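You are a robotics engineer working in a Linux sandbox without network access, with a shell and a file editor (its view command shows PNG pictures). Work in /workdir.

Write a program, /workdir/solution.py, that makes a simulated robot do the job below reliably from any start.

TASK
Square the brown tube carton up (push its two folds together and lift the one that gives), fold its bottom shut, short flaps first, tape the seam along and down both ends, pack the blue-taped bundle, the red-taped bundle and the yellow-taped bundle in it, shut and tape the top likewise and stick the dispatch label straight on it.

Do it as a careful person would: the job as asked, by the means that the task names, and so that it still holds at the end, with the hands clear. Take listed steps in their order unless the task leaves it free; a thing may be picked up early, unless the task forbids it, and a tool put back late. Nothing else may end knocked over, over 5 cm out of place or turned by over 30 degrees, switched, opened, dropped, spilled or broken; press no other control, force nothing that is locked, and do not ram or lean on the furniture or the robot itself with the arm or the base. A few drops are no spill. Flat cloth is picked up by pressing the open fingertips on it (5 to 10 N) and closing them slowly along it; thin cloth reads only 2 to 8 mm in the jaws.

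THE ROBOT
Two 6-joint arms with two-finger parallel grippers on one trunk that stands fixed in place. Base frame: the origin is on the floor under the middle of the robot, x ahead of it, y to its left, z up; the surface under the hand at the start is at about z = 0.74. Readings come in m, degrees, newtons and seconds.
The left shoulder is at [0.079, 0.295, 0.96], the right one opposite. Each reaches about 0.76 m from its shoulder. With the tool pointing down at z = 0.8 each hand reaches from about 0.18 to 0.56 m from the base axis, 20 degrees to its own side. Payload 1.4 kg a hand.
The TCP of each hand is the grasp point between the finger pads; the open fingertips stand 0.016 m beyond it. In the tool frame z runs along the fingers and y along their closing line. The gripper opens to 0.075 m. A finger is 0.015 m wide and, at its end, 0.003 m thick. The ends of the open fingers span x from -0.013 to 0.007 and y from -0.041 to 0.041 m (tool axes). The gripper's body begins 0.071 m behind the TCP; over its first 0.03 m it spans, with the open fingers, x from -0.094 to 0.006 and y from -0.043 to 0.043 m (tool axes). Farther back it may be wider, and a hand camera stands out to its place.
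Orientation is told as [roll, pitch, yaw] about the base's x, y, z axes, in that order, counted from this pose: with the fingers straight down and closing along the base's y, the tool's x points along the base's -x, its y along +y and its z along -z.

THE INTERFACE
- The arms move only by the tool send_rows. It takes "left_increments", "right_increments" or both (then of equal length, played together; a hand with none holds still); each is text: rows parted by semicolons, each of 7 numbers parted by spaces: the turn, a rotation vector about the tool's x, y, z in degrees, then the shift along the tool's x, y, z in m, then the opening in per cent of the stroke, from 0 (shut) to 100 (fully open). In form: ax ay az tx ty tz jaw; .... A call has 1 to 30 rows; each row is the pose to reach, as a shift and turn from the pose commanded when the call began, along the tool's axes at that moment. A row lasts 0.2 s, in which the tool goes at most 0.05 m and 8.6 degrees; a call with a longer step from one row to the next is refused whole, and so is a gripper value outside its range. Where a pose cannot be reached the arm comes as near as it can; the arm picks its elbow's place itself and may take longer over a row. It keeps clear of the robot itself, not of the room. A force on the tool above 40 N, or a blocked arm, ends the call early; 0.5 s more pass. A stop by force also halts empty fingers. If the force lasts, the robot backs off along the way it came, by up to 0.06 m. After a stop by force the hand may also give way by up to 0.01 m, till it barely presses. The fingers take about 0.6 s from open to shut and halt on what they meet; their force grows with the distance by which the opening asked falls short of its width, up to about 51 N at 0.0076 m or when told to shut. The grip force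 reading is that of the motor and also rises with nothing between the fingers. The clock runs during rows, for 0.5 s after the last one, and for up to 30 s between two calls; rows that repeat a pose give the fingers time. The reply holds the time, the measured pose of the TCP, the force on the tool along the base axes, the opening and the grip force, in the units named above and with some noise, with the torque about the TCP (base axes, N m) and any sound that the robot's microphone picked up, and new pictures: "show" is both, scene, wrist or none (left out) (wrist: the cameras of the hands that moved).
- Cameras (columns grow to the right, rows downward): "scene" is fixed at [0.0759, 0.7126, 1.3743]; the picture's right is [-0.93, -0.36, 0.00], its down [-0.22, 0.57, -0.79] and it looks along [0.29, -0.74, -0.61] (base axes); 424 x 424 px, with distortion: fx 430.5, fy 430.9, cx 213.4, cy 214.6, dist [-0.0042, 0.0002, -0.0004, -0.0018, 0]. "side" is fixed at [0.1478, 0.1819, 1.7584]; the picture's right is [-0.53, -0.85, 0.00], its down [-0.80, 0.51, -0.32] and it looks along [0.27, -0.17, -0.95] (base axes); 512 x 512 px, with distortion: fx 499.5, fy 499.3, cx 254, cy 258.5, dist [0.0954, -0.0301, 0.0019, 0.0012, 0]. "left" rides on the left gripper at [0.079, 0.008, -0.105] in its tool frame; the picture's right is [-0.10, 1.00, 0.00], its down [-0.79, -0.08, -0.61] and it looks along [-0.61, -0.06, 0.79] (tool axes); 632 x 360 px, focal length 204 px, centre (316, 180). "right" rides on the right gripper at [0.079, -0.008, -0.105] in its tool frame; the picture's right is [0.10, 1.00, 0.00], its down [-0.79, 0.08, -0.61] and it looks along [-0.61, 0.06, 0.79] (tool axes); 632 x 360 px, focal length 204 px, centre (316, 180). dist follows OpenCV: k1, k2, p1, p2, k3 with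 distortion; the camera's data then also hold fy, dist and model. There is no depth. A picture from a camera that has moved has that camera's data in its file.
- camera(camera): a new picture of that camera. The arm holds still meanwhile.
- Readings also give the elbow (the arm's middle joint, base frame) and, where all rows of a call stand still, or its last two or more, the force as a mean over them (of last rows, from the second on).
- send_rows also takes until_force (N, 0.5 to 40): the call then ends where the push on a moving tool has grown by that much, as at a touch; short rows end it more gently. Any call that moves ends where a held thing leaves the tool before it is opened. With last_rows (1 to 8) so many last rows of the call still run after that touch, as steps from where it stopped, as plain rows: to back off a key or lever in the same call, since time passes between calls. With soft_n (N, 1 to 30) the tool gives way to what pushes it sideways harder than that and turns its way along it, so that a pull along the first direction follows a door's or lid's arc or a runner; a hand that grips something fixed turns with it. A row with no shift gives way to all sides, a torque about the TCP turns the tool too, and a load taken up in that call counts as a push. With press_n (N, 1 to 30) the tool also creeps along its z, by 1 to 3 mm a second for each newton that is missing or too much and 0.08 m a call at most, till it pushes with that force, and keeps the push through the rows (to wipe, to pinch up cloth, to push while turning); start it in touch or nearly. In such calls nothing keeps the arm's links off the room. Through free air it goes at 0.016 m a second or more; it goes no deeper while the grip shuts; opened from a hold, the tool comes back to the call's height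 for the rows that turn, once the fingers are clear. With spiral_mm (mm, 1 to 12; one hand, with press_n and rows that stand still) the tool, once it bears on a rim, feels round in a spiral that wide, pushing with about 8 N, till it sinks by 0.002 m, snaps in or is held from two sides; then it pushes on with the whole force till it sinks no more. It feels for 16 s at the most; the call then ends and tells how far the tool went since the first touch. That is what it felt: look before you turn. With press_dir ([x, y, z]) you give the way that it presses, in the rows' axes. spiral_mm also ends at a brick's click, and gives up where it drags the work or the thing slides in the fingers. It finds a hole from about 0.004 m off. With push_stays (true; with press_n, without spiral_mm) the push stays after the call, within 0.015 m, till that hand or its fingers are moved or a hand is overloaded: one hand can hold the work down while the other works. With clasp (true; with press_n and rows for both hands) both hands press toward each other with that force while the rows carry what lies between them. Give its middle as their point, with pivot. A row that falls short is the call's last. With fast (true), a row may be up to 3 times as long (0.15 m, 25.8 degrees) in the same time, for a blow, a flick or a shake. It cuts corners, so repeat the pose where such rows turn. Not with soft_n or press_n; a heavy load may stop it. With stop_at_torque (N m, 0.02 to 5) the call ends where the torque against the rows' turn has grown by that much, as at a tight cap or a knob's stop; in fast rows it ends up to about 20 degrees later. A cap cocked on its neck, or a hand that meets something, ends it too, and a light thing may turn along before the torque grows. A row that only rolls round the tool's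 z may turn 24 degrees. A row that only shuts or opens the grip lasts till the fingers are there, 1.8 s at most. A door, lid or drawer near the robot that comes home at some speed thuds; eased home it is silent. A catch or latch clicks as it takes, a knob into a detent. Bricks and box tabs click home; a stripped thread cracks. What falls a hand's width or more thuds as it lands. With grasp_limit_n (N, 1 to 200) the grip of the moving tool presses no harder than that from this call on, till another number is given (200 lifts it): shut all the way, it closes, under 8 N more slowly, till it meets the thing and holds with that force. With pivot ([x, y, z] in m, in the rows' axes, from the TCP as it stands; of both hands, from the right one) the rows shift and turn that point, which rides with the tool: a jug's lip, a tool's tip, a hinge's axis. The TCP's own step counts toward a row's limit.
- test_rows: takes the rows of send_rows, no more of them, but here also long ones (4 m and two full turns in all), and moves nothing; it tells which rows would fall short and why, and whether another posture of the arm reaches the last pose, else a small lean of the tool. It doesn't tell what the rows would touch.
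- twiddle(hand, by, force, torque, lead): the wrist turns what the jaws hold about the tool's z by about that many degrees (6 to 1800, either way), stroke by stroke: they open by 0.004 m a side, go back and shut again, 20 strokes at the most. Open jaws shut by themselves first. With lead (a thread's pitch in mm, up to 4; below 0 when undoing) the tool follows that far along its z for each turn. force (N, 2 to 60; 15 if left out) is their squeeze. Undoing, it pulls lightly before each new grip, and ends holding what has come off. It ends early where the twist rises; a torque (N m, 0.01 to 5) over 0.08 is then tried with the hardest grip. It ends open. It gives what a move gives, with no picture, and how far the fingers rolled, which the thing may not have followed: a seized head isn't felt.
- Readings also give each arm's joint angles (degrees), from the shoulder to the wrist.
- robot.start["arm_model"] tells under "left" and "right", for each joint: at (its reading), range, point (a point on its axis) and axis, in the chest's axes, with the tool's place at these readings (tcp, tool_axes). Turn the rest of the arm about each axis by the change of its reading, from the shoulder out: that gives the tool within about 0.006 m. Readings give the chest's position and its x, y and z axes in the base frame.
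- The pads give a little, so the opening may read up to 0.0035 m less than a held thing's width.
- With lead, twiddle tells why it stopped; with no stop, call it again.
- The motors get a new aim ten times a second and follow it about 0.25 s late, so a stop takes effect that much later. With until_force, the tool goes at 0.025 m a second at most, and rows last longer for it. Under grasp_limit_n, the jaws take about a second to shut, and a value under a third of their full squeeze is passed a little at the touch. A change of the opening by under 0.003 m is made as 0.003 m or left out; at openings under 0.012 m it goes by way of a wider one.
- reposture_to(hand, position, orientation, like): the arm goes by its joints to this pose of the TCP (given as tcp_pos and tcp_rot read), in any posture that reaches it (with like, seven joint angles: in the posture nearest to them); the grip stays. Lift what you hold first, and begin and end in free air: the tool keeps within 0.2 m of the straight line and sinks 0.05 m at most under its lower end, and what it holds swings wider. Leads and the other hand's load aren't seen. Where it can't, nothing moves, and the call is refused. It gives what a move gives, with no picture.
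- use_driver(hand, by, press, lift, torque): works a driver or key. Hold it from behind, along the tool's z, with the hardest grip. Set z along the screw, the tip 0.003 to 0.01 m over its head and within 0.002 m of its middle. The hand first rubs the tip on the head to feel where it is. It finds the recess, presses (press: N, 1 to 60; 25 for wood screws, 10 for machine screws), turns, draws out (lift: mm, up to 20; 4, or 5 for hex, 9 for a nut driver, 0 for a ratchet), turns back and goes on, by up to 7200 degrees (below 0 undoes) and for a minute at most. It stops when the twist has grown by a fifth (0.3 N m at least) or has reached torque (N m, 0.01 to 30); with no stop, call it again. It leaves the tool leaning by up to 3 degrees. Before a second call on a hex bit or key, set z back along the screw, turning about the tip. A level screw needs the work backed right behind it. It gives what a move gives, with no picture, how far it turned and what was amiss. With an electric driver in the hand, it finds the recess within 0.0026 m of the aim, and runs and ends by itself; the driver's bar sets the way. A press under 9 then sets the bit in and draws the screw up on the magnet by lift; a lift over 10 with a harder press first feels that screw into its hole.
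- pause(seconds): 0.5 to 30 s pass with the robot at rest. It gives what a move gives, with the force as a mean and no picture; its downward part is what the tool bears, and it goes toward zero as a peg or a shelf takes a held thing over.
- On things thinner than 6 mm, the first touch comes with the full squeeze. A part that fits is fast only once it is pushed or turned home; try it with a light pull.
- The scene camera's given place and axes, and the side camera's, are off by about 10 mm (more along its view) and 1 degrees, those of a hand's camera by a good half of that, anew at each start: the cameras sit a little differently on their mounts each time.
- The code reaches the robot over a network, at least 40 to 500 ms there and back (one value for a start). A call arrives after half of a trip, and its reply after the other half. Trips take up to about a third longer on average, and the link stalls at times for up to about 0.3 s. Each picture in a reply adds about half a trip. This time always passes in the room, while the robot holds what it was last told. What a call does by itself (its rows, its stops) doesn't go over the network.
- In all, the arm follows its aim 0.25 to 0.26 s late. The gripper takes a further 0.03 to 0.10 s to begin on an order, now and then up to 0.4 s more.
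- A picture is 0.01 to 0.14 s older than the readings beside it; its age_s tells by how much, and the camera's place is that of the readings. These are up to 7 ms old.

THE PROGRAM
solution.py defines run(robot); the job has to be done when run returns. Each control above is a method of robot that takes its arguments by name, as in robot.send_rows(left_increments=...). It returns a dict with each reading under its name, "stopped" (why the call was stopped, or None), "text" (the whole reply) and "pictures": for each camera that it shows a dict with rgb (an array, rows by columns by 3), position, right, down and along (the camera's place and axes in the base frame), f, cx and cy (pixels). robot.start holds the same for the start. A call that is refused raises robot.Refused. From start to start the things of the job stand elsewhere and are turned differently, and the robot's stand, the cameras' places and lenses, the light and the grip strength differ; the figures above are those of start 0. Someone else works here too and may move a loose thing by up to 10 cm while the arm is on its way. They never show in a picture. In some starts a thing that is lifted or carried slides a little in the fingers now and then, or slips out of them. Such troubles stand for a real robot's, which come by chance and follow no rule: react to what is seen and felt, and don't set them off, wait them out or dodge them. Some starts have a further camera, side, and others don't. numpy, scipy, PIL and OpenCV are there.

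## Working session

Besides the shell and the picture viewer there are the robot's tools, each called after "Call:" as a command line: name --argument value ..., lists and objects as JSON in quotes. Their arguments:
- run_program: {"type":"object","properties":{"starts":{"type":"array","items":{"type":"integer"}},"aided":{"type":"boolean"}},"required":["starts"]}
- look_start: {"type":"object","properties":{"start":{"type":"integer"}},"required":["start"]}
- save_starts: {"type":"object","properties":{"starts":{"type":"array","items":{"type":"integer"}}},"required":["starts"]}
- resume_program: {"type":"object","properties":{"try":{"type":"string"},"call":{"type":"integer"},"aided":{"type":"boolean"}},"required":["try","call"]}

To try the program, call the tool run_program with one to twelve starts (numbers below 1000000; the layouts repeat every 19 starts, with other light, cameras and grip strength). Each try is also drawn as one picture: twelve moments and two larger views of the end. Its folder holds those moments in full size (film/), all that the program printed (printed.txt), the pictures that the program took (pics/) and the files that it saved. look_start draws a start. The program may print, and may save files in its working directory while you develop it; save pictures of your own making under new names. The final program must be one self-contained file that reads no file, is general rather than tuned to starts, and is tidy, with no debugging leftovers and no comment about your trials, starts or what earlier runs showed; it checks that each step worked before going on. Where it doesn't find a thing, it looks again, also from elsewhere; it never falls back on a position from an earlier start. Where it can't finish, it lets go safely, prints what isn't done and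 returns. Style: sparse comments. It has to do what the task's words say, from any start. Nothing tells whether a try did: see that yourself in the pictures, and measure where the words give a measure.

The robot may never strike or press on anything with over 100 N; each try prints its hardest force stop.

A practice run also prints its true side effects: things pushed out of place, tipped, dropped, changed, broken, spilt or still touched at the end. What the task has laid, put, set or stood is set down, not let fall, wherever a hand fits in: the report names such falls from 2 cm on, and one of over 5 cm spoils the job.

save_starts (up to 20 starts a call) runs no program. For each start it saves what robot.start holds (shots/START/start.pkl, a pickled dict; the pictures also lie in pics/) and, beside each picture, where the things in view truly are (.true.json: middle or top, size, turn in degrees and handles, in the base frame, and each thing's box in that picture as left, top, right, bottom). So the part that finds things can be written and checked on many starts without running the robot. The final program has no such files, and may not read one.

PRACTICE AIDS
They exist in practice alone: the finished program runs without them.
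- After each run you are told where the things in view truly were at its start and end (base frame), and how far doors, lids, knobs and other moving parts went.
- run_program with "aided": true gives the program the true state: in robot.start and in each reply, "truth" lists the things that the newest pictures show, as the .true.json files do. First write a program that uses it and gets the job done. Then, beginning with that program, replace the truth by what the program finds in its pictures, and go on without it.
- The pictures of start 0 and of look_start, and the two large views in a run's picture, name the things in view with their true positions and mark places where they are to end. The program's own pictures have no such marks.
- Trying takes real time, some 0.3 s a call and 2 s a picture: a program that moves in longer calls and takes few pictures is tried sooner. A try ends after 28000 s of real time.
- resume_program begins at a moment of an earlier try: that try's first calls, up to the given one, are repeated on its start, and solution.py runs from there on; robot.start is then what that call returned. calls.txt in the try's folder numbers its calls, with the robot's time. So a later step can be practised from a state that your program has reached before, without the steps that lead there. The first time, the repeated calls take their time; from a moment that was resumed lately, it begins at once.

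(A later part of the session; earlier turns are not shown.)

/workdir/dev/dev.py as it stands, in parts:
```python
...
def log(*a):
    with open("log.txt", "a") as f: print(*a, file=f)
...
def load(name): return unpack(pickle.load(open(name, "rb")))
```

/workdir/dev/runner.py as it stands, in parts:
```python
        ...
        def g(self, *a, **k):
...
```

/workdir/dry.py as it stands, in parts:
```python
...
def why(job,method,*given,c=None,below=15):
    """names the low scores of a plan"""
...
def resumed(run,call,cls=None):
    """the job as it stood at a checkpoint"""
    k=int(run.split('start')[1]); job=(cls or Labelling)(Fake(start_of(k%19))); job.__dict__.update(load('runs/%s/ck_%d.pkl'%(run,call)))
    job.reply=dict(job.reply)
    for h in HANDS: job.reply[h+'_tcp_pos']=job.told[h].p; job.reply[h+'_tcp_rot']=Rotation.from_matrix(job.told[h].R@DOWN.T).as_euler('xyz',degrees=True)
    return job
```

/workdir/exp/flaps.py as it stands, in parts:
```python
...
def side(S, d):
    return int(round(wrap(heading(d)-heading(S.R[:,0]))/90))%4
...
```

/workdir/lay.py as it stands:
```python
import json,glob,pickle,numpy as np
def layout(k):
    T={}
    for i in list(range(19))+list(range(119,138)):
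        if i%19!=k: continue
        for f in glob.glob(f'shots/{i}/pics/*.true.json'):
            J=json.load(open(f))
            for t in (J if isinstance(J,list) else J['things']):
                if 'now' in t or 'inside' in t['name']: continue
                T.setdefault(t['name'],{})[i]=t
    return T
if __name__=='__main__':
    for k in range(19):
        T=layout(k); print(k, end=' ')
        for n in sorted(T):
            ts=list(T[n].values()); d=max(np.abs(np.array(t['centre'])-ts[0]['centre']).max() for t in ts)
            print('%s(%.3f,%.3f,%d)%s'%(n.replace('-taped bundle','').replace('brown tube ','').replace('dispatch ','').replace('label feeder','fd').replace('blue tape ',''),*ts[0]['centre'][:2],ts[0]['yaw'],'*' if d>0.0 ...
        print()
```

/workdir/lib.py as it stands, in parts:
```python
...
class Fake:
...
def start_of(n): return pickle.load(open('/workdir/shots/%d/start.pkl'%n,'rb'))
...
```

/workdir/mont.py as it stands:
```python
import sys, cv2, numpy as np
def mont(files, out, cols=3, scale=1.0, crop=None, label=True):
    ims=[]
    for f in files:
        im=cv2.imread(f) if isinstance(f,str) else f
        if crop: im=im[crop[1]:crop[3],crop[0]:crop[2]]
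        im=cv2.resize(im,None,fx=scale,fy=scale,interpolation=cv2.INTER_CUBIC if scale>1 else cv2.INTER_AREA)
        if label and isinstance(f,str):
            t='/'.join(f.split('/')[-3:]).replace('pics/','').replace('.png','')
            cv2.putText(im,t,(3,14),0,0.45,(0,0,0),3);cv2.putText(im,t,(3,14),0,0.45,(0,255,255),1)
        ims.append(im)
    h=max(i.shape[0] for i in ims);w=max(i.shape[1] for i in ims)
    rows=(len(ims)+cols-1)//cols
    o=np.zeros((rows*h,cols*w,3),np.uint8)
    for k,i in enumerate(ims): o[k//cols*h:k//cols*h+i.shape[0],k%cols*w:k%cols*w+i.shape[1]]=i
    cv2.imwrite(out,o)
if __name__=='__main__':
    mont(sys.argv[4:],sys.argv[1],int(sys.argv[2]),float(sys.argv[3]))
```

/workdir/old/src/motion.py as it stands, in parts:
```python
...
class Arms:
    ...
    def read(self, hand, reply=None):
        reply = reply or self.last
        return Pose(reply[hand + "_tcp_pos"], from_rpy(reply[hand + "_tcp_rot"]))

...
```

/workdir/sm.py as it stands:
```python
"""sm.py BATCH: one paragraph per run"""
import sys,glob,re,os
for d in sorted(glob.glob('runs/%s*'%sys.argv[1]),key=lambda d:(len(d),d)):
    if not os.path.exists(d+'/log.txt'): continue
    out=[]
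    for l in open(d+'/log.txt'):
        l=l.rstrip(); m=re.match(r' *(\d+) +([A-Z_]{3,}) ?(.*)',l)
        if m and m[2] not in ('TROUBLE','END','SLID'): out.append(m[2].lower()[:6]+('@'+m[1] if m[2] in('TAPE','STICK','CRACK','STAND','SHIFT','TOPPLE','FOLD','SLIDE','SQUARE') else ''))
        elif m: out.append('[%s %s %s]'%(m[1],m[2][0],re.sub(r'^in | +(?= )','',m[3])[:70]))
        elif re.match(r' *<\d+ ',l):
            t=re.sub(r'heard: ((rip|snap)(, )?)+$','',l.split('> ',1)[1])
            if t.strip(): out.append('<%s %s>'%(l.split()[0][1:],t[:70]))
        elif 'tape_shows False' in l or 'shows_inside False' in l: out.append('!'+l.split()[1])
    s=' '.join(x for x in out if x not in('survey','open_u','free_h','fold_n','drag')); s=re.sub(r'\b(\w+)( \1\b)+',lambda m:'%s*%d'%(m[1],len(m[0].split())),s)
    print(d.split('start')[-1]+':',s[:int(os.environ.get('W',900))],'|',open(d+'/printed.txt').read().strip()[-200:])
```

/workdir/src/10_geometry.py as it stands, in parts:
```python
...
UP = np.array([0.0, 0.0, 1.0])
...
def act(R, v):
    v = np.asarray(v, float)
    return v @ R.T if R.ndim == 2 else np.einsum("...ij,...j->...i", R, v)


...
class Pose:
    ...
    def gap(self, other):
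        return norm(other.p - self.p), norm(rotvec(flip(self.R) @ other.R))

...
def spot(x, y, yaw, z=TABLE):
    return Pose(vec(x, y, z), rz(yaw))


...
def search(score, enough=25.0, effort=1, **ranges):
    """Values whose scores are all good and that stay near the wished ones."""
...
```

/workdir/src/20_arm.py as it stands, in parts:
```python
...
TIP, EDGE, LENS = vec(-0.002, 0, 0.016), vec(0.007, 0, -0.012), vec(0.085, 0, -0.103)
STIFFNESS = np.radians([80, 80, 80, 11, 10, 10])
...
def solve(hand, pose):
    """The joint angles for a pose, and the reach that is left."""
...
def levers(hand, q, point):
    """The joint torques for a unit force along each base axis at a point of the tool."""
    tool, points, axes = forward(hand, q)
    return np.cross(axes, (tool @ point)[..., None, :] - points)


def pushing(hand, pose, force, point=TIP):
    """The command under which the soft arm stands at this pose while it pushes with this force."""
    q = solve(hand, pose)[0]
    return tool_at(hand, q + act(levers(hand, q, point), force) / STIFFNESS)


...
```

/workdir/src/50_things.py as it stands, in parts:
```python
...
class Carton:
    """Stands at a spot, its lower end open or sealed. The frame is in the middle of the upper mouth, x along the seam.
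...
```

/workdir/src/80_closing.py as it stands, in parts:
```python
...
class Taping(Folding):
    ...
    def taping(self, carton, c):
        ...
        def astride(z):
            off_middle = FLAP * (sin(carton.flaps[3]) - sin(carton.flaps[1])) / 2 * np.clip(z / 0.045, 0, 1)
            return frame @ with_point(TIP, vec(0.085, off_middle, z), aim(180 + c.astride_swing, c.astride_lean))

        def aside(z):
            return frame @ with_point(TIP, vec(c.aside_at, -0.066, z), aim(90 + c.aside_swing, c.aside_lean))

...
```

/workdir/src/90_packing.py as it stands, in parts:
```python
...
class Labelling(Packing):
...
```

```bash
cd /workdir; W=150 ./lg 106_start4 "SLID" | sed -n '1,/ TAPE /p' | head -c 9000; W=900 python3 sm.py 106
```

```text
 217 == close
 217   plan hauling 33 [lean=70.9 along=0.0581] 0.2s
 217   plan hauling 68 [lean=67.9 along=0.0878] 0.2s
 217   plan hauling 51 [lean=63.3 along=0.0817] 0.1s
 217   plan hauling 74 [lean=69.9 along=0.0876] 0.2s
 217   plan trapping 1 [lean=74.7 along=0.0741 swing=3.27 last=64.7] 0.4s
 217   spot (0.377 -0.051 102.1) 36 5.9s
 217 HAUL 3 left (0.377 -0.051 102.1)  t=389
 217   plan hauling 34 [lean=70.6 along=0.0592] 0.2s
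 222     L[272 398 986.1] f[0.1 0.3 0.2] w29.9 gun(443 -398 769 5) b(421 499 758 -107) car(308 4 871 -99) bb-2 bt1 fb-0 ft0 lb56 lt1 lw88 rb44 rt1 lab
 228   inspect True C(0.379 -0.001 81.4) c89 f[54  2 52 -1] share [0.96] n 451 true(0.308 0.004 0.871 -99.0)
 229     L[468 42 980.8] f[-0.4  0.5  0.1] w29.9 
 230     L[468 43 979.9] f[-0.7  0.8  0.3] w2.8 
 231     L[468 44 979.0] f[-0.8  1.1  0.4] w2.8 
 232     L[456 30 995.4] f[-1.   1.2  1.3] w2.8 car(315 -43 877 -86)
 233     L[446 22 993.4] f[-0.5  0.5  1. ] w2.8 car(315 -70 876 -78)
 234     L[447 22 980.1] f[-0.2 -0.1  0.1] w2.8 car(313 -71 872 -78) bb0
 237   inspect True C(0.385 -0.050 102.6) c88 f[55  3 52  0] share [0.78] n 337 true(0.313 -0.071 0.872 -78.0)
 238     L[452 25 979.0] f[-0.4  0.9  0.2] w2.8 car(316 -72 871 -78)
 239     L[452 25 979.0] f[-0.5  1.   0.3] w22.8 
 240     L[446 66 994.6] f[-0.8  1.5  0.5] w22.8 
 243   inspect True C(0.388 -0.050 102.9) c86 f[53  1 51  0] share [0.82] n 397 true(0.316 -0.072 0.871 -78.0)
 243   plan hauling 74 [lean=71 along=0.0877] 0.2s
 243   plan hauling -46 [lean=57.2 along=0.03] 0.2s
 243   plan hauling 85 [lean=71.9 along=0.0879] 0.2s
 243   plan hauling 19 [lean=42.1 along=0.053] 0.2s
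 243   plan trapping 18 [lean=81.2 along=0.0946 swing=4.13 last=68.4] 0.3s
 243 TRAP   t=427
 243   plan trapping 18 [lean=81.2 along=0.0946 swing=4.13 last=68.4] 0.3s
 244     L[445 66 993.6] f[-1.1  1.8  0.6] w29.7 
 252   inspect True C(0.387 -0.050 102.4) c84 f[57  0 51 -1] share [0.76] n 484 true(0.316 -0.072 0.871 -78.0)
 253     L[448 51 977.1] f[-0.2  0.1 -0.6] w29.7 
 254     L[449 51 978.3] f[ 0.1 -0.3 -0.7] w2.8 car(319 -69 871 -79)
 255     L[449 52 979.5] f[-0.2  0.5  0.2] w2.5 
 256     R[353 14 1000.8] f[-0.6  2.3 -1.3] w0.0 rb70
 257     R[346 29 932.9] f[-0.3  1.9 -4.3] w0.0 lb82 rb86
 258     R[353 45 903.5] f[-0.  -0.3 -8.4] w0.0 lb128
 259     L[439 51 975.4] f[ 0.6 -1.2 -7. ] w2.8 bb9
 260     L[414 47 966.2] f[ 2.6 -3.6 -7.2] w2.5 bb35 lb132 rb88
 261     L[411 46 964.4] f[ 2.7 -3.7 -7.3] w2.5 bb39
 262     R[333 -18 989.6] f[-0.  -0.7  0.9] w0.0 lb84
 263     R[333 -29 1003.6] f[ 0.  -0.6  0.9] w0.0 
 264     L[395 42 939.4] f[ 1.4 -2.  -9.4] w2.5 car(320 -72 871 -79) bb70 lb88
 265     L[406 45 959.6] f[-0.1 -0.5 -3.9] w2.5 bb48 lb86
 266     L[410 46 964.1] f[ 0.3 -0.8 -2.1] w2.5 bb42
 267     L[418 47 969.8] f[ 0.4 -1.  -0.6] w2.5 bb33 lb83
 268     L[417 46 969.5] f[-0.1  0.1 -0.2] w22.5 
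 269     L[406 87 978.3] f[-1.3  2.   0.8] w22.5 
 272   inspect True C(0.390 -0.052 102.0) c84 f[81  1 80 35] share [0.87] n 441 true(0.318 -0.073 0.871 -79.0)
 272   plan rolling 40 [lean=82.4 along=0.0936 last=68] 0.1s
 272   plan rolling -94 [lean=77.7 along=0.04 last=56] 0.1s
 272   plan hauling 41 [lean=87.8 along=0.0942] 0.2s
 272   plan hauling 16 [lean=50.9 along=0.0956] 0.2s
 272   plan hauling 87 [lean=72.4 along=0.0879] 0.2s
 272   plan hauling 21 [lean=43.4 along=0.0564] 0.2s
 272   plan rolling 40 [lean=82.4 along=0.0936 last=68] 0.1s
 272 ROLL_IN 1 left  t=470
 272   plan rolling 40 [lean=82.4 along=0.0936 last=68] 0.1s
 276     L[406 88 979.2] f[-1.3  1.8  0.2] w29.7 
 281   inspect True C(0.390 -0.052 103.3) c85 f[81 -1 81 30] share [0.84] n 469 true(0.318 -0.073 0.871 -79.0)
 282     L[286 27 979.0] f[ 0.9 -2.7 -0.7] w29.7 
 283     L[286 27 979.8] f[ 0.6 -1.9 -0.5] w2.5 
 284     L[287 28 980.2] f[ 0.5 -1.2 -0.4] w2.5 
 285     L[294 29 977.7] f[-0.4  1.5 -7.4] w2.5 fb8
 286     L[325 36 971.1] f[ -0.9  -0.5 -10.1] w2.8 car(335 -73 873 -77) bb26 bt9 fb28 lw90 rb84
 287     L[340 39 949.2] f[-1.   1.3 -9.7] w2.5 car(329 -74 871 -77) bt4 fb61 ft3 lb89 rb87
 288     L[335 38 957.1] f[-0.7 -0.2 -5.1] w2.5 bt2 fb52
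 289     L[326 35 967.5] f[-0.6  0.2 -2.9] w2.5 fb39 lb87 rb85
 290     L[316 33 973.9] f[-0.1 -0.3  0.1] w2.5 car(326 -72 872 -77) fb29 ft1 lb85
 291     L[316 33 973.8] f[-0.2  0.1  0.1] w22.5 
 292     L[306 77 978.4] f[-1.   3.9  1.5] w22.5 
 295   inspect True C(0.397 -0.046 105.0) c88 f[83 28 79 23] share [0.82] n 489 true(0.326 -0.071 0.871 -77.0)
 295   plan hauling 38 [lean=87.7 along=0.1] 0.2s
 295   plan hauling 7 [lean=52.7 along=0.1] 0.2s
 295   plan hauling 44 [lean=86.7 along=0.0958] 0.2s
 295   plan hauling -95 [lean=74.1 along=0.03] 0.2s
 295   plan taping -24 [lean=12 astride_swing=-1.62 astride_lean=47.2 aside_at=0.05 aside_swing=75 aside_lean=67.2] 0.8s
 295   plan flattening 16 [along=0.0185 left_swing=71.1 right_swing=19.8 left_lean=42.8 right_lean=56.3] 0.2s
 295   spot (0.441 -0.083 158.6) 34 9.3s
 295 HAUL 3 left (0.441 -0.083 158.6)  t=504
 295   plan hauling 34 [lean=86.3 along=0.0986] 0.2s
 296     L[306 77 978.8] f[-0.8  3.8  0.8] w29.4 
 301   inspect True C(0.396 -0.044 104.8) c86 f[84 29 79 26] share [0.87] n 514 true(0.326 -0.071 0.871 -77.0)
 302     L[425 61 973.4] f[ 1.2 -1.6  0.1] w29.4 
 303     L[425 61 972.5] f[ 1.2 -1.7  0.1] w2.8 
 304     L[426 61 972.1] f[ 0.5 -0.6  0.3] w2.5 car(329 -73 872 -76)
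 305     L[400 49 959.6] f[ 0.5  0.1 -2.2] w2.5 car(341 -98 871 -67) bb48 bt-0 lb88
 306     L[378 19 959.0] f[-0.1  0.3 -2.5] w2.5 car(388 -148 871 -40)
 307     L[370 -9 958.7] f[-2.2  0.4 -2.3] w2.8 car(425 -171 871 -23)
 308     L[369 -9 959.0] f[-1.6  0.1 -2.5] w2.8 
 311   inspect True C(0.447 -0.084 157.1) c89 f[85 28 82 49] share [0.92] n 453 true(0.425 -0.171 0.871 -23.0)
 312     L[382 5 973.1] f[ 0.3 -0.2  0.7] w2.5 car(422 -173 872 -25) bb28 lb84
 313     L[382 6 973.4] f[ 0.2 -0.1  1.1] w22.5 
 314     L[340 19 980.1] f[-1.   0.2  1.4] w22.5 
 317   inspect True C(0.448 -0.087 155.9) c87 f[82 27 78 27] share [0.94] n 556 true(0.422 -0.173 0.871 -24.0)
 317   plan hauling 29 [lean=88.4 along=0.0949] 0.2s
 317   plan hauling -47 [lean=10 along=0.03] 0.2s
 317   plan hauling 29 [lean=81.3 along=0.0914] 0.2s
 317   plan hauling -144 [lean=10 along=0.0515] 0.2s
 317   plan taping 25 [lean=-5.35 astride_swing=2.52 astride_lean=53.4 aside_at=0.0199 aside_swing=23.2 aside_lean=54.2] 0.8s
 317   plan flattening 24 [along=0.0214 left_swing=11.4 right_swing=0.575 left_lean=53.1 right_lean=45.2] 0.2s
 317 FLATTEN   t=540
 317   plan flattening 24 [along=0.0214 left_swing=11.4 right_swing=0.575 left_lean=53.1 right_lean=45.2] 0.2s
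 318     L[340 19 981.0] f[-0.5  0.1  1. ] w0.0 
 328   inspect True C(0.448 -0.088 154.5) c90 f[82 29 78 26] share [0.84] n 533 true(0.422 -0.173 0.871 -24.0)
 329     L[448 -37 960.1] f[-0.8 -3.2 -3.6] w0.0 R[411 -117 959.4] f[ 0.8  2.  -3.4] w0.0 bb46 fb46 lb87
 330     L[442 -50 927.9] f[-0.4 -1.3 -8.5] w0.0 R[415 -106 928.6] f[-0.2  0.6 -7.3] w0.0 bb90 fb87 lb90 rb90
 331     L[439 -48 927.2] f[-0.3  0.6 -8.9] w0.0 R[414 -109 925.3] f[-1.2 -0.8 -7.1] w0.0 fb90
 332     L[439 -44 950.7] f[ 0.2  0.9 -0. ] w0.0 R[413 -113 950.7] f[-1.  -1.   0.3] w0.0 bb66 fb60
 333     L[460 -12 984.0] f[-0.4  1.2  1.3] w0.0 R[400 -144 984.7] f[-0.6 -0.9  1.2] w0.0 bb49 fb49 lb87 rb87
 337   inspect True C(0.450 -0.088 154.9) c90 f[84 50 80 48] share [0.84] n 531 true(0.423 -0.172 0.871 -24.0)
 337   plan hauling 26 [lean=88.1 along=0.0974] 0.2s
 337   plan hauling -55 [lean=10 along=0.03] 0.2s
 337   plan hauling 26 [lean=87.5 along=0.0994] 0.2s
 337   plan hauling -194 [lean=10 along=0.03] 0.2s
 337   plan taping 25 [lean=-5.35 astride_swing=2.52 astride_lean=53.4 aside_at=0.0199 aside_swing=23.2 aside_lean=54.2] 0.9s
 337   plan flattening 39 [along=0.00541 left_swing=19.5 right_swing=14.6 left_lean=51.1 right_lean=49.3] 0.2s
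 337 TAPE   t=571
4: haul trap roll_i haul flatte tape@337 turn_g [453 E t=792 cpu=64] | 
```

```bash
cd /workdir; W=210 ./lg 105_start10 "SLID" | awk '$1>=274 && $1<=335 || /^ *</' | sed -n '/ 274 \| 275 \| 276 /,$p' | head -60 | head -c 8000
```

```text
 275   grip tape gun [ 4.2  1.5 -1.4  0.1 -1.   0.6] share 0.45 n 175 est [ 0.446 -0.324  1.078] true(0.454 -0.323 1.077 -56.0) tilt 91
 276     L[320 -90 994.5] f[ 0.1 -0.8 -1.6] w74.5 car(303 -204 871 -61) lb86
 277     L[317 -85 964.1] f[ 0.  -0.4 -6.4] w74.5 bb52 fb52
 278     L[316 -83 949.9] f[ 0.1 -0.4 -9. ] w56.6 bb67 fb68 lb88 rb88
 279     L[317 -82 941.0] f[  0.5  -1.2 -11.9] w43.4 bb76 fb77
 280     L[314 -81 925.1] f[  0.   -0.4 -13.6] w32.8 bb90 fb90 lb90 rb90
 281     L[313 -80 920.9] f[  1.4  -2.  -20.1] w27.4 
 282     R[437 -253 1082.3] f[ 0.3  0.5 -0.9] w21.8 gun(439 -294 1020 -60)
   <283 send_rows> heard: rip, rip, rip
   <284 send_rows> heard: rip
 284     R[373 -140 1142.6] f[ 0.8  0.8 -4.4] w21.8 gun(377 -184 1086 -65)
   <285 send_rows> heard: rip
 285     L[317 -87 971.4] f[-0.7  1.2  1.6] w26.6 
 286     L[397 -93 960.2] f[-0.1  0.1  0.3] w0.0 
   <287 send_rows> stopped in row 13 (left hand): the arm was blocked (hand on something outside); the commanded pose is now the measured one
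 287     L[399 -100 936.4] f[0. 0. 0.] w0.0 
 287  TROUBLE in move: a move was cut short (stopped in row 13 (left hand): the arm
 287 FREE_HANDS   t=597
 289     L[399 -44 993.7] f[-0.4  1.4  0.6] w0.0 
   <291 send_rows> heard: snap
 291     R[297 -177 1220.4] f[-0.7 -0.5 -0.6] w21.8 gun(301 -217 1161 -63)
 295     R[462 -576 752.2] f[ 0.6  0.2 -2.3] w21.8 gun(511 -516 775 41)
 296     R[458 -577 745.6] f[ 1.2  0.4 -1.8] w21.8 gun(509 -515 770 41)
 297     R[460 -578 746.0] f[ 0.9  0.5 -1.6] w52.9 
 298     R[459 -575 802.5] f[-0.1 -0.   0.9] w52.9 
 301   check tape gun True (0.498 -0.519 40.8) true(0.509 -0.515 0.769 41.0)
 308   locate None C(0.361 -0.165 118.7) c90 f[91 93 89 90] share [0.81, 0.47, 0.55, 0.58, 0.71, 0.77, 0.93] n 618 true(0.302 -0.203 0.871 -61.0)
 314   tape_shows True 
 314   tape_shows True 
 314   tape_shows True 
 314 == turn_over
 314   plan toppling -144 [swing=50 left_lean=50 camera=0.874 right_lean=55] 0.4s
 314   plan grasping 45 [facing=0.542 lean=21.3 along=-0.0245 bend=15.5] 0.1s
 314   spot (0.329 -0.089 180.0) 5 8.0s
 314 SHIFT (0.329 -0.089 180.0)  t=646
 314   plan shifting 5 [swing=43.2 left_lean=54.5 right_lean=30] 0.2s
 316     R[405 -322 1002.1] f[-0.2 -0.1  0.3] w67.8 
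   <317 send_rows> right hand out of reach, approached as far as the arm can: row 20 (row 20: the arm would meet the robot's body; short by 0.004 m a
 317  TROUBLE in move: a move was cut short (out of reach)
 317 FREE_HANDS   t=666
 325   locate None C(0.362 -0.165 118.7) c90 f[90 97 90 91] share [0.93, 0.46, 0.51, 0.64, 0.67, 0.79, 0.93] n 624 true(0.302 -0.203 0.871 -61.0)
 325   plan toppling -144 [swing=50 left_lean=50 camera=0.537 right_lean=55] 0.3s
 325   plan grasping 45 [facing=0.723 lean=21.1 along=-0.024 bend=15.5] 0.1s
 325   spot (0.329 -0.085 180.0) 5 7.3s
 325 SHIFT (0.329 -0.085 180.0)  t=677
 325   plan shifting 5 [swing=43.2 left_lean=54.5 right_lean=30] 0.2s
   <327 send_rows> right hand out of reach, approached as far as the arm can: row 17 (row 17: the arm would meet the robot's body; short by 0.003 m a
 327  TROUBLE in move: a move was cut short (out of reach)
 327 FREE_HANDS   t=696
 335   locate None C(0.362 -0.165 118.8) c90 f[89 94 91 91] share [0.92, 0.46, 0.54, 0.58, 0.65, 0.74, 0.93] n 620 true(0.302 -0.203 0.871 -61.0)
 335   plan toppling -143 [swing=50 left_lean=50 camera=0.311 right_lean=55] 0.3s
 335   plan grasping 45 [facing=0.445 lean=21.1 along=-0.024 bend=15.5] 0.1s
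 335   spot (0.328 -0.090 180.0) 5 8.0s
 335 SHIFT (0.328 -0.090 180.0)  t=707
 335   plan shifting 5 [swing=43.1 left_lean=54.5 right_lean=30] 0.2s
```

```bash
cd /workdir; head -c 600 runs/105_start10/calls.txt; grep -n "^ *\(287\|317\)\b" runs/105_start10/calls.txt | cut -c1-1500; cat > /tmp/a.py <<'E'
from dry import *
import dry; dry.PARAMS=1
job=resumed('105_start10',314); c=job.carton
print(why(job,job.shifting,c,spot(0.329,-0.089,180)))
print(job.offset)
E
./py /tmp/a.py | cut -c1-300; grep -h "robot's body\|blocked\|would meet" runs/10[3-6]*/log.txt | cut -c1-170 | sort | uniq -c | sort -rn | head -20
```

```text
1 1.1 s reposture_to
2 4.6 s send_rows
3 4.8 s camera
4 5.2 s camera
5 6.5 s reposture_to
6 10.6 s send_rows
7 10.9 s camera
8 13.8 s send_rows
9 14.0 s camera
10 17.4 s send_rows
11 17.6 s camera
12 24.5 s send_rows
13 25.4 s send_rows
14 25.6 s camera
15 26.7 s send_rows
16 27.0 s camera
17 28.9 s send_rows
18 29.1 s camera
19 32.0 s send_rows
20 32.3 s camera
21 34.0 s send_rows
22 34.2 s camera
23 41.2 s send_rows
24 44.0 s send_rows
25 44.2 s camera
26 50.1 s send_rows
27 50.4 s camera
28 50.7 s camera
29 54.8 s send_rows
30 55.1 s camera
31 91.7 s send_rows
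32 92.0 s camera
33 102.1 s se287:287 596.7 s send_rows
317:317 666.0 s send_rows
shifting 5 [swing=43.2 left_lean=54.5 right_lean=30] 1:R.20-trunk3@0=6 2:room-leaflet@0=6 1:Lreach@0=15
{'left': array([-0.831, -0.384,  0.531,  2.321,  1.77 ,  4.791]), 'right': array([ 0.026, -0.23 , -0.455,  3.19 , -0.132, -2.869])}
      1    <967 send_rows> left hand out of reach, approached as far as the arm can: row 22 (row 22: the arm would meet the other arm; short by 0.006 m and 2
      1    <952 send_rows> left hand out of reach, approached as far as the arm can: row 24 (row 24: the arm would meet the other arm; short by 0.014 m and 9
      1    <937 send_rows> left hand out of reach, approached as far as the arm can: row 25 (row 25: the arm would meet the other arm; short by 0.004 m and 2
      1    <922 send_rows> left hand out of reach, approached as far as the arm can: row 24 (row 24: the arm would meet the other arm; short by 0.011 m and 7
      1    <907 send_rows> left hand out of reach, approached as far as the arm can: row 26 (row 26: the arm would meet the other arm; short by 0.011 m and 8
      1    <892 send_rows> left hand out of reach, approached as far as the arm can: row 22 (row 22: the arm would meet the other arm; short by 0.02 m and 8.
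      1    <877 send_rows> left hand out of reach, approached as far as the arm can: row 25 (row 25: the arm would meet the other arm; short by 0.012 m and 9
      1    <610 send_rows> stopped in row 13 (left hand): the arm was blocked (hand on something outside); the commanded pose is now the measured one
      1    <548 send_rows> stopped in row 13 (left hand): the arm was blocked (hand on something outside); the commanded pose is now the measured one
      1    <486 send_rows> stopped in row 13 (left hand): the arm was blocked (hand on something outside); the commanded pose is now the measured one
      1    <422 send_rows> stopped in row 13 (left hand): the arm was blocked (hand on something outside); the commanded pose is now the measured one
      1    <327 send_rows> right hand out of reach, approached as far as the arm can: row 17 (row 17: the arm would meet the robot's body; short by 0.003 m a
      1    <317 send_rows> right hand out of reach, approached as far as the arm can: row 20 (row 20: the arm would meet the robot's body; short by 0.004 m a
      1    <287 send_rows> stopped in row 13 (left hand): the arm was blocked (hand on something outside); the commanded pose is now the measured one
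      1    <152 send_rows> stopped in row 9 (left hand): the arm was blocked; the commanded pose is now the measured one
```

```bash
cd /workdir; cat > /tmp/a.py <<'E'
from dry import *
import re,glob
for d in sorted(glob.glob('runs/10[1-6]*')):
    if not os.path.exists(d+'/log.txt'): continue
    L=open(d+'/log.txt').read().split('\n'); c=None
    for i,l in enumerate(L):
        m=re.search(r'plan taping (-?\d+) \[(.*)\]',l)
        if m: c=SimpleNamespace(**{k:float(v) for k,v in (x.split('=') for x in m[2].split())})
        m=re.search(r'inspect True C\((\S+) (\S+) (\S+)\).*true\(\S+ \S+ (\S+)',l)
        if m: car=Carton(spot(*map(float,m.groups()[:3])),sealed=float(m[4])<0.85)
        if 'heard: rip' in l and c and not any('heard: rip' in x for x in L[max(0,i-12):i]):
            job=globals().setdefault('J',Labelling(Fake(start_of(0)))); t=job.taping(car,c); out=[]
            for P,f in ((t.astride(0.005),18),(t.aside(0.002),20)):
                q=solve('left',P)[0]; dq=act(levers('left',q,TIP),-f*UP)/STIFFNESS; g=P.gap(pushing('left',P,-f*UP)); out.append('%s %.0fmm %.0f'%(dq.round().astype(int),1000*g[0],g[1]))
            print(d[5:],l.split()[0],'sealed' if car.sealed else '',out,'BLOCKED' if any('blocked' in x for x in L[i:i+14]) else '', ' '.join(re.sub(r'.*heard: ','',x).replace('rip','r').replace(', ','')+'|' for x in L[i:i+26] if 'heard' in x))
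E
sed -i '1a import os' /tmp/a.py; ./py /tmp/a.py | cut -c1-220
```

```text
101_start5 <443  ['[ 0  6  5 14 -1  0] 129mm 25', '[ 0  7  4  5 14  0] 120mm 22']  rr| rr| r| rrrr| rrr| snap|
102_start5 <667 sealed ['[ 0  5  5 14  0  0] 127mm 24', '[ 0  7  4 10 11  0] 126mm 24']  rsnaprrr| rr| rrrr| rrsnapr| rrsnap|
104_start7 <324  ['[ 0  6  5 14 -2  0] 125mm 25', '[ 0  7  4  5 14  0] 114mm 21']  rr| rr| rrr| r| rrr| snap|
104_start7 <385  ['[ 0  6  5 14 -2  0] 124mm 24', '[ 0  7  4  5 14  0] 114mm 21']  rr| rr| r| rrr| r| rsnap|
104_start7 <446  ['[ 0  6  5 14 -2  0] 127mm 25', '[ 0  7  4  4 15  0] 116mm 21']  rr| snaprr| r| rrrr| rr| rsnap|
104_start7 <507  ['[ 0  6  5 14 -2  0] 130mm 25', '[ 0  7  4  5 14  0] 119mm 22']  rr| rr| r| rrrr| r| rsnap|
104_start7 <568  ['[ 0  6  5 14 -2  0] 131mm 25', '[ 0  7  4  6 14  0] 125mm 23']  rr| snaprr| r| rrrr| r| rsnap|
104_start7 <811 sealed ['[ 0  5  5 14 -1  0] 127mm 24', '[ 0  7  4  5 13  0] 111mm 20']  rsnaprr| rr| rrrr| r| rrrsnapr| snap|
105_start10 <283  ['[ 0  6  5 14  1  0] 125mm 24', '[ 0  7  5 15  8  0] 146mm 29'] BLOCKED rrr| r| r| snap|
105_start2 <418  ['[ 0  6  5 15 -1  0] 139mm 26', '[ 0  8  5 12 10  0] 146mm 27'] BLOCKED rr| rr| snap|
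105_start2 <482  ['[ 0  6  5 14 -1  0] 135mm 26', '[ 0  8  5 10 12  0] 141mm 26'] BLOCKED rrr| snapr| snap|
105_start2 <544  ['[ 0  6  5 14 -1  0] 137mm 26', '[ 0  8  5 11 12  0] 145mm 26'] BLOCKED rr| snapr| snap|
105_start2 <606  ['[ 0  6  5 14  0  0] 136mm 26', '[ 0  8  5 13 10  0] 150mm 28'] BLOCKED rrr| r| r| snap|
106_start4 <400  ['[ 0  6  5 13 -4  0] 123mm 24', '[ 0  7  5  9 12  0] 124mm 24']  r| r| r| snapr| r| rr| r| r|
```

```bash
cd /workdir; W=150 ./lg 106_start4 "SLID\|plan " | awk '/ 386 /{p=1} p' | head -72 | head -c 7000; ls runs/106_start4/pics | tail -8
```

```text
487_scene.json
487_scene.png
488_side.json
488_side.png
491_left.json
491_left.png
494_right.json
494_right.png
```

```bash
cd /workdir; W=150 ./lg 106_start4 "SLID\|plan " | sed -n '/^ 39[0-9]/,$p' | head -72 | head -c 7000; python3 mont.py v/m.png 2 1.2 runs/106_start4/pics/491_left.png runs/106_start4/pics/494_right.png runs/106_start4/pics/487_scene.png runs/106_start4/pics/488_side.png
```

```text
 391   grip tape gun [-0.2 -0.8 -0.8  0.5 -0.6 -0.1] share 0.54 n 237 est [ 0.613 -0.164  1.077] true(0.618 -0.173 1.083 -27.0) tilt 90
 392     L[372 -54 983.0] f[ 0.7 -0.  -0.2] w75.0 
 393     L[368 -52 953.2] f[ 0.8 -0.1 -5. ] w75.0 bb61 fb62
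 394     L[364 -50 940.6] f[ 0.8  0.1 -7.6] w56.1 bb76 fb77 lb89 rb89
 395     L[364 -48 928.5] f[ 0.6  0.2 -9.5] w42.8 car(424 -169 871 -24) bb88 fb89
 396     L[362 -50 925.3] f[  2.2  -0.7 -14.8] w34.0 bb90
 397     L[360 -50 920.7] f[  4.1  -1.5 -20.9] w26.2 
 398     R[567 -110 1071.6] f[-0.4 -0.2 -0.4] w21.9 gun(592 -155 1022 -27)
 399     R[562 -109 1071.3] f[-7.3 -0.4 -4. ] w21.9 gun(589 -156 1023 -27)
   <400 send_rows> heard: rip
 400     R[561 -108 1096.3] f[-9.2 -0.8 -4.3] w21.9 gun(588 -156 1048 -28)
   <401 send_rows> heard: rip
 401     R[555 -106 1133.6] f[-3.9  0.  -5.5] w21.9 gun(580 -152 1085 -29)
   <402 send_rows> heard: rip
 402     R[516 -90 1132.7] f[-0.5  0.2 -4.6] w21.9 gun(542 -136 1086 -30)
 403     R[476 -72 1132.3] f[-1.  -0.1 -4.6] w21.9 gun(503 -118 1086 -30)
 404     R[448 -60 1131.6] f[-1.2 -0.3 -4.1] w21.9 gun(476 -105 1086 -31)
   <405 send_rows> heard: snap, rip
 405     L[372 -56 939.7] f[ 1.9 -1.1 -2.1] w26.0 
 406     L[373 -51 972.5] f[-0.9  0.6  1.2] w26.0 
 407     L[433 -32 964.2] f[ 0.1 -0.4 -0.5] w0.0 
 408     L[461 -20 960.8] f[-0.3  0.5  0. ] w0.0 
 409     L[461 -21 926.3] f[ -0.4  -0.2 -11.6] w0.0 
 410     L[461 -22 921.7] f[ -0.4   0.  -19.7] w0.0 
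   <411 send_rows> heard: rip
 411     R[394 -38 1125.1] f[-0.6  0.3 -5.3] w21.9 gun(428 -84 1084 -28)
   <412 send_rows> heard: rip, rip
 412     R[338 -13 1115.4] f[-1.1 -0.3 -5. ] w21.9 gun(377 -60 1080 -28)
   <413 send_rows> heard: rip
 413     R[285 10 1098.8] f[-2.8 -2.  -4.3] w21.9 gun(329 -38 1071 -27)
   <414 send_rows> heard: rip
 414     R[230 34 1078.2] f[-3.3 -3.1 -3.5] w21.9 gun(277 -14 1059 -27)
 415     R[194 52 1047.9] f[-3.9 -6.3  1.4] w21.9 gun(243 5 1033 -26)
 416     R[212 41 1049.1] f[-0.9 -2.2 -0.9] w21.9 gun(258 -8 1040 -29)
 417     R[223 33 1035.5] f[-1.2 -1.4 -2.5] w21.9 gun(268 -20 1032 -32)
 418     R[225 34 1025.3] f[-1.8 -1.1 -5.7] w21.9 gun(270 -19 1025 -31)
   <419 send_rows> heard: rip
 419     R[248 23 1055.3] f[-0.4  1.1 -6. ] w21.9 gun(293 -29 1044 -30)
 420     R[271 13 1083.8] f[-1.   0.1 -4.7] w21.9 gun(315 -36 1062 -26)
 421     R[296 4 1102.1] f[-2.3 -1.8 -4. ] w21.9 gun(337 -42 1072 -24)
   <422 send_rows> heard: snap
 422     R[226 40 1068.2] f[-1.  -1.9 -0.5] w21.9 gun(265 -1 1029 -25)
 423     L[458 -21 942.5] f[0.1 1.1 0.2] w0.0 
 424     L[457 -21 972.7] f[-0.1  1.3  0.9] w0.0 
 436     R[452 -423 749.4] f[ 0.4  0.5 -2. ] w21.9 gun(474 -375 774 53)
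 437     R[449 -425 745.2] f[ 1.3  1.  -2.9] w21.9 gun(472 -374 770 53)
 438     R[449 -424 745.2] f[ 1.4  1.  -2.8] w52.9 
 439     R[451 -420 802.5] f[-0.5 -0.3  1.7] w52.9 
 442   check tape gun True (0.472 -0.363 54.2) true(0.472 -0.375 0.769 53.0)
 445   inspect True C(0.451 -0.084 156.8) c88 f[89 89 90 93] share [0.91] n 440 true(0.423 -0.171 0.871 -24.0)
 453   tape_shows True 
 453   tape_shows True 
 453   tape_shows True 
 453 END t=792 cpu=64
```

View /workdir/v/m.png

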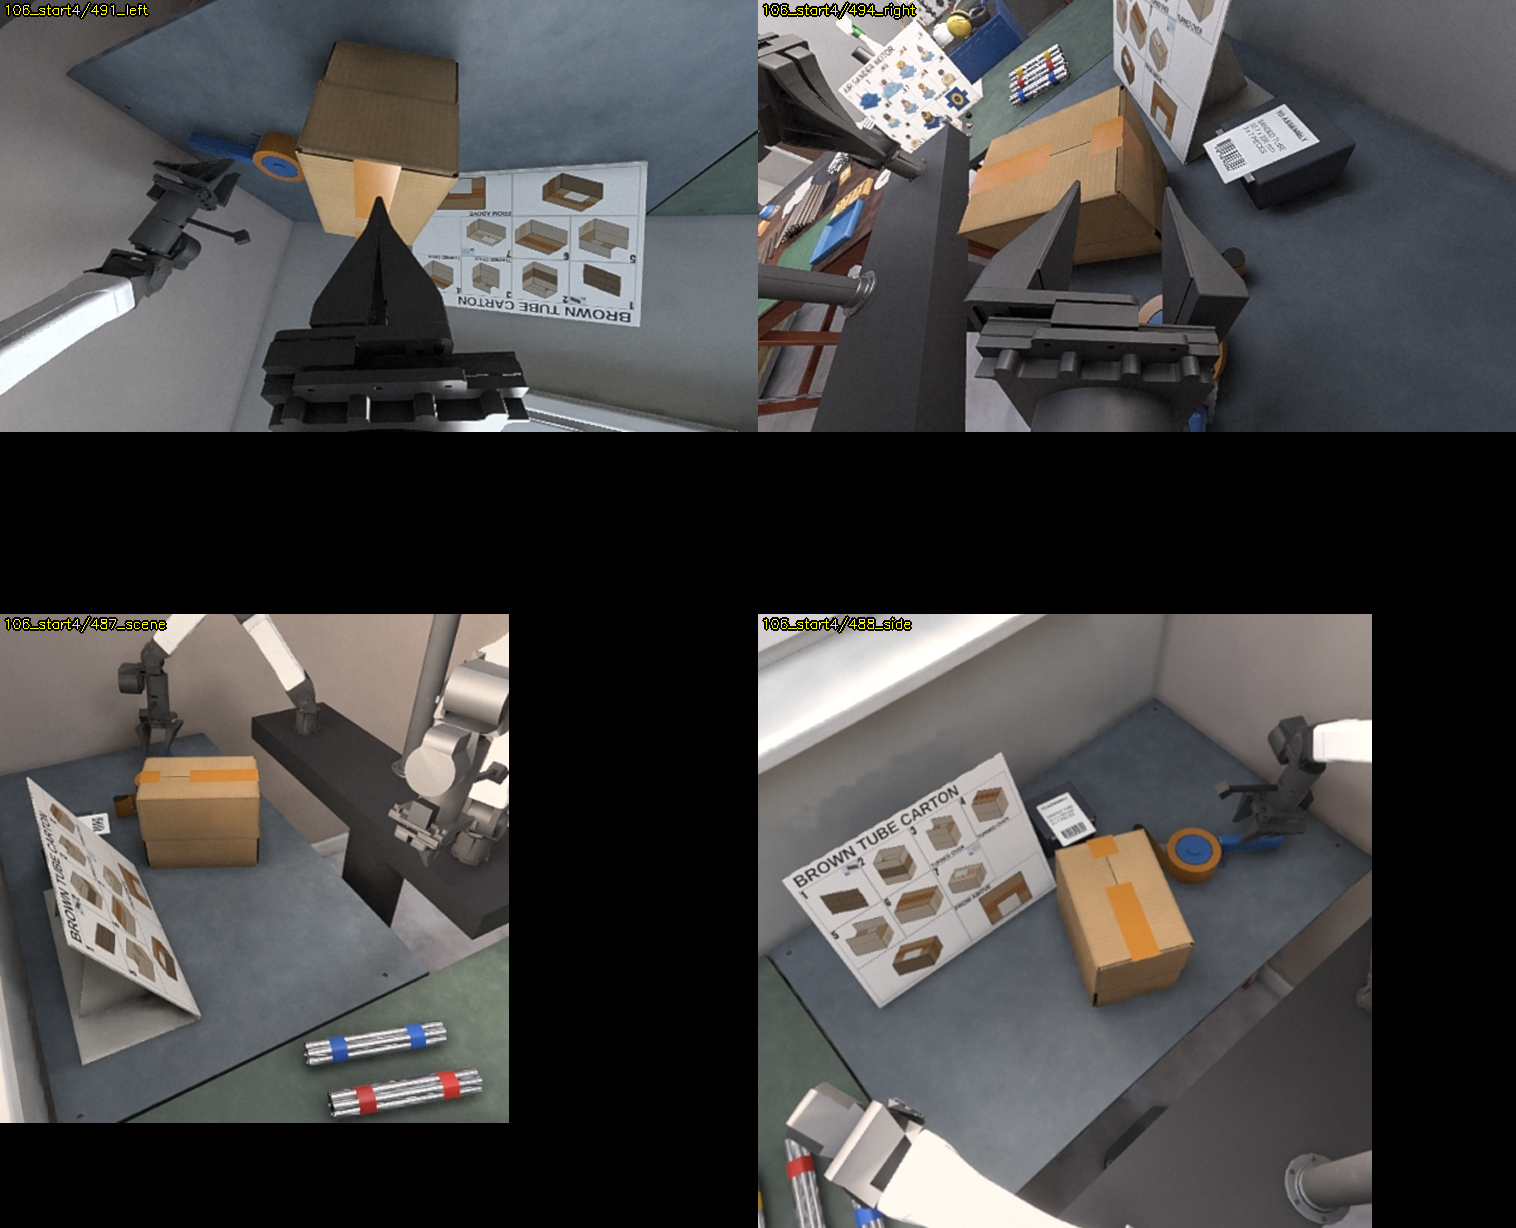

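```bash
cd /workdir; python3 - <<'E'
import json,glob
t=json.load(open(glob.glob('/workdir/shots/4/pics/*side.true.json')[0]))
t=t.get('things',t) if isinstance(t,dict) else t
for x in t:
    if 'gun' in x['name'] or x['name']=='brown tube carton' or 'inside' in x['name']: print(x)
E
ls runs/106_start4/*.pkl | tr '\n' ' '; tail -c 900 dev/runner.py
```

```text
{'name': 'brown tube carton', 'centre': [0.343, -0.011, 0.742], 'size': [0.24, 0.101, 0.004], 'yaw': -71.0, 'tilt': 0, 'foot_top_z': [0.74, 0.743], 'box': [257, 324, 333, 390]}
{'name': 'brown tube carton inside', 'top': [0.301, -0.025, 0.823], 'size': [0.228, 0.148], 'yaw': -71.0}
{'name': 'blue tape gun', 'centre': [0.443, -0.398, 0.769], 'size': [0.307, 0.125, 0.058], 'yaw': 5.0, 'tilt': 0, 'foot_top_z': [0.74, 0.798], 'handles': [[0.352, -0.423, 0.769]], 'box': [352, 146, 452, 237]}
runs/106_start4/ck_217.pkl runs/106_start4/ck_243.pkl runs/106_start4/ck_272.pkl runs/106_start4/ck_295.pkl runs/106_start4/ck_317.pkl runs/106_start4/ck_337.pkl runs/106_start4/ck_453.pkl runs/106_start4/truth.pkl runs/106_start4/v_228.pkl runs/106_start4/v_237.pkl runs/106_start4/v_243.pkl runs/106_start4/v_252.pkl runs/106_start4/v_272.pkl runs/106_start4/v_281.pkl runs/106_start4/v_295.pkl runs/106_start4/v_301.pkl runs/106_start4/v_311.pkl runs/106_start4/v_317.pkl runs/106_start4/v_328.pkl runs/106_start4/v_337.pkl runs/106_start4/v_387.pkl runs/106_start4/v_445.pkl d); wrap_("go"); wrap_("stand_by"); wrap_("move")
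CHECKPOINTS = "survey park open_up slide crack square stand crease trap roll_in haul flatten turn_gun tape shift topple put_in stick take_label lay_label wipe free_hands drag finish".split()
def run(robot):
    robot = Spy(robot, FIRST); job = JOB(robot)
    if STATE: job.__dict__.update(unpack(pickle.loads(zlib.decompress(base64.b64decode(STATE)))))
    instrument(job, robot); t = time.process_time()
    try:
        for stage in STAGES:
            log("%4d == %s" % (robot.n, stage)); save("ck_%d.pkl" % robot.n, state_of(job)); exec(stage if "(" in stage else "job.%s()" % stage)
    except Trouble as e: print("TROUBLE", stage, e)
    except Exception: print(traceback.format_exc()[-900:])
    log("%4d END t=%.0f cpu=%.0f" % (robot.n, robot.t, time.process_time() - t)); save("ck_%d.pkl" % robot.n, state_of(job)); save("truth.pkl", TRUTH)
```

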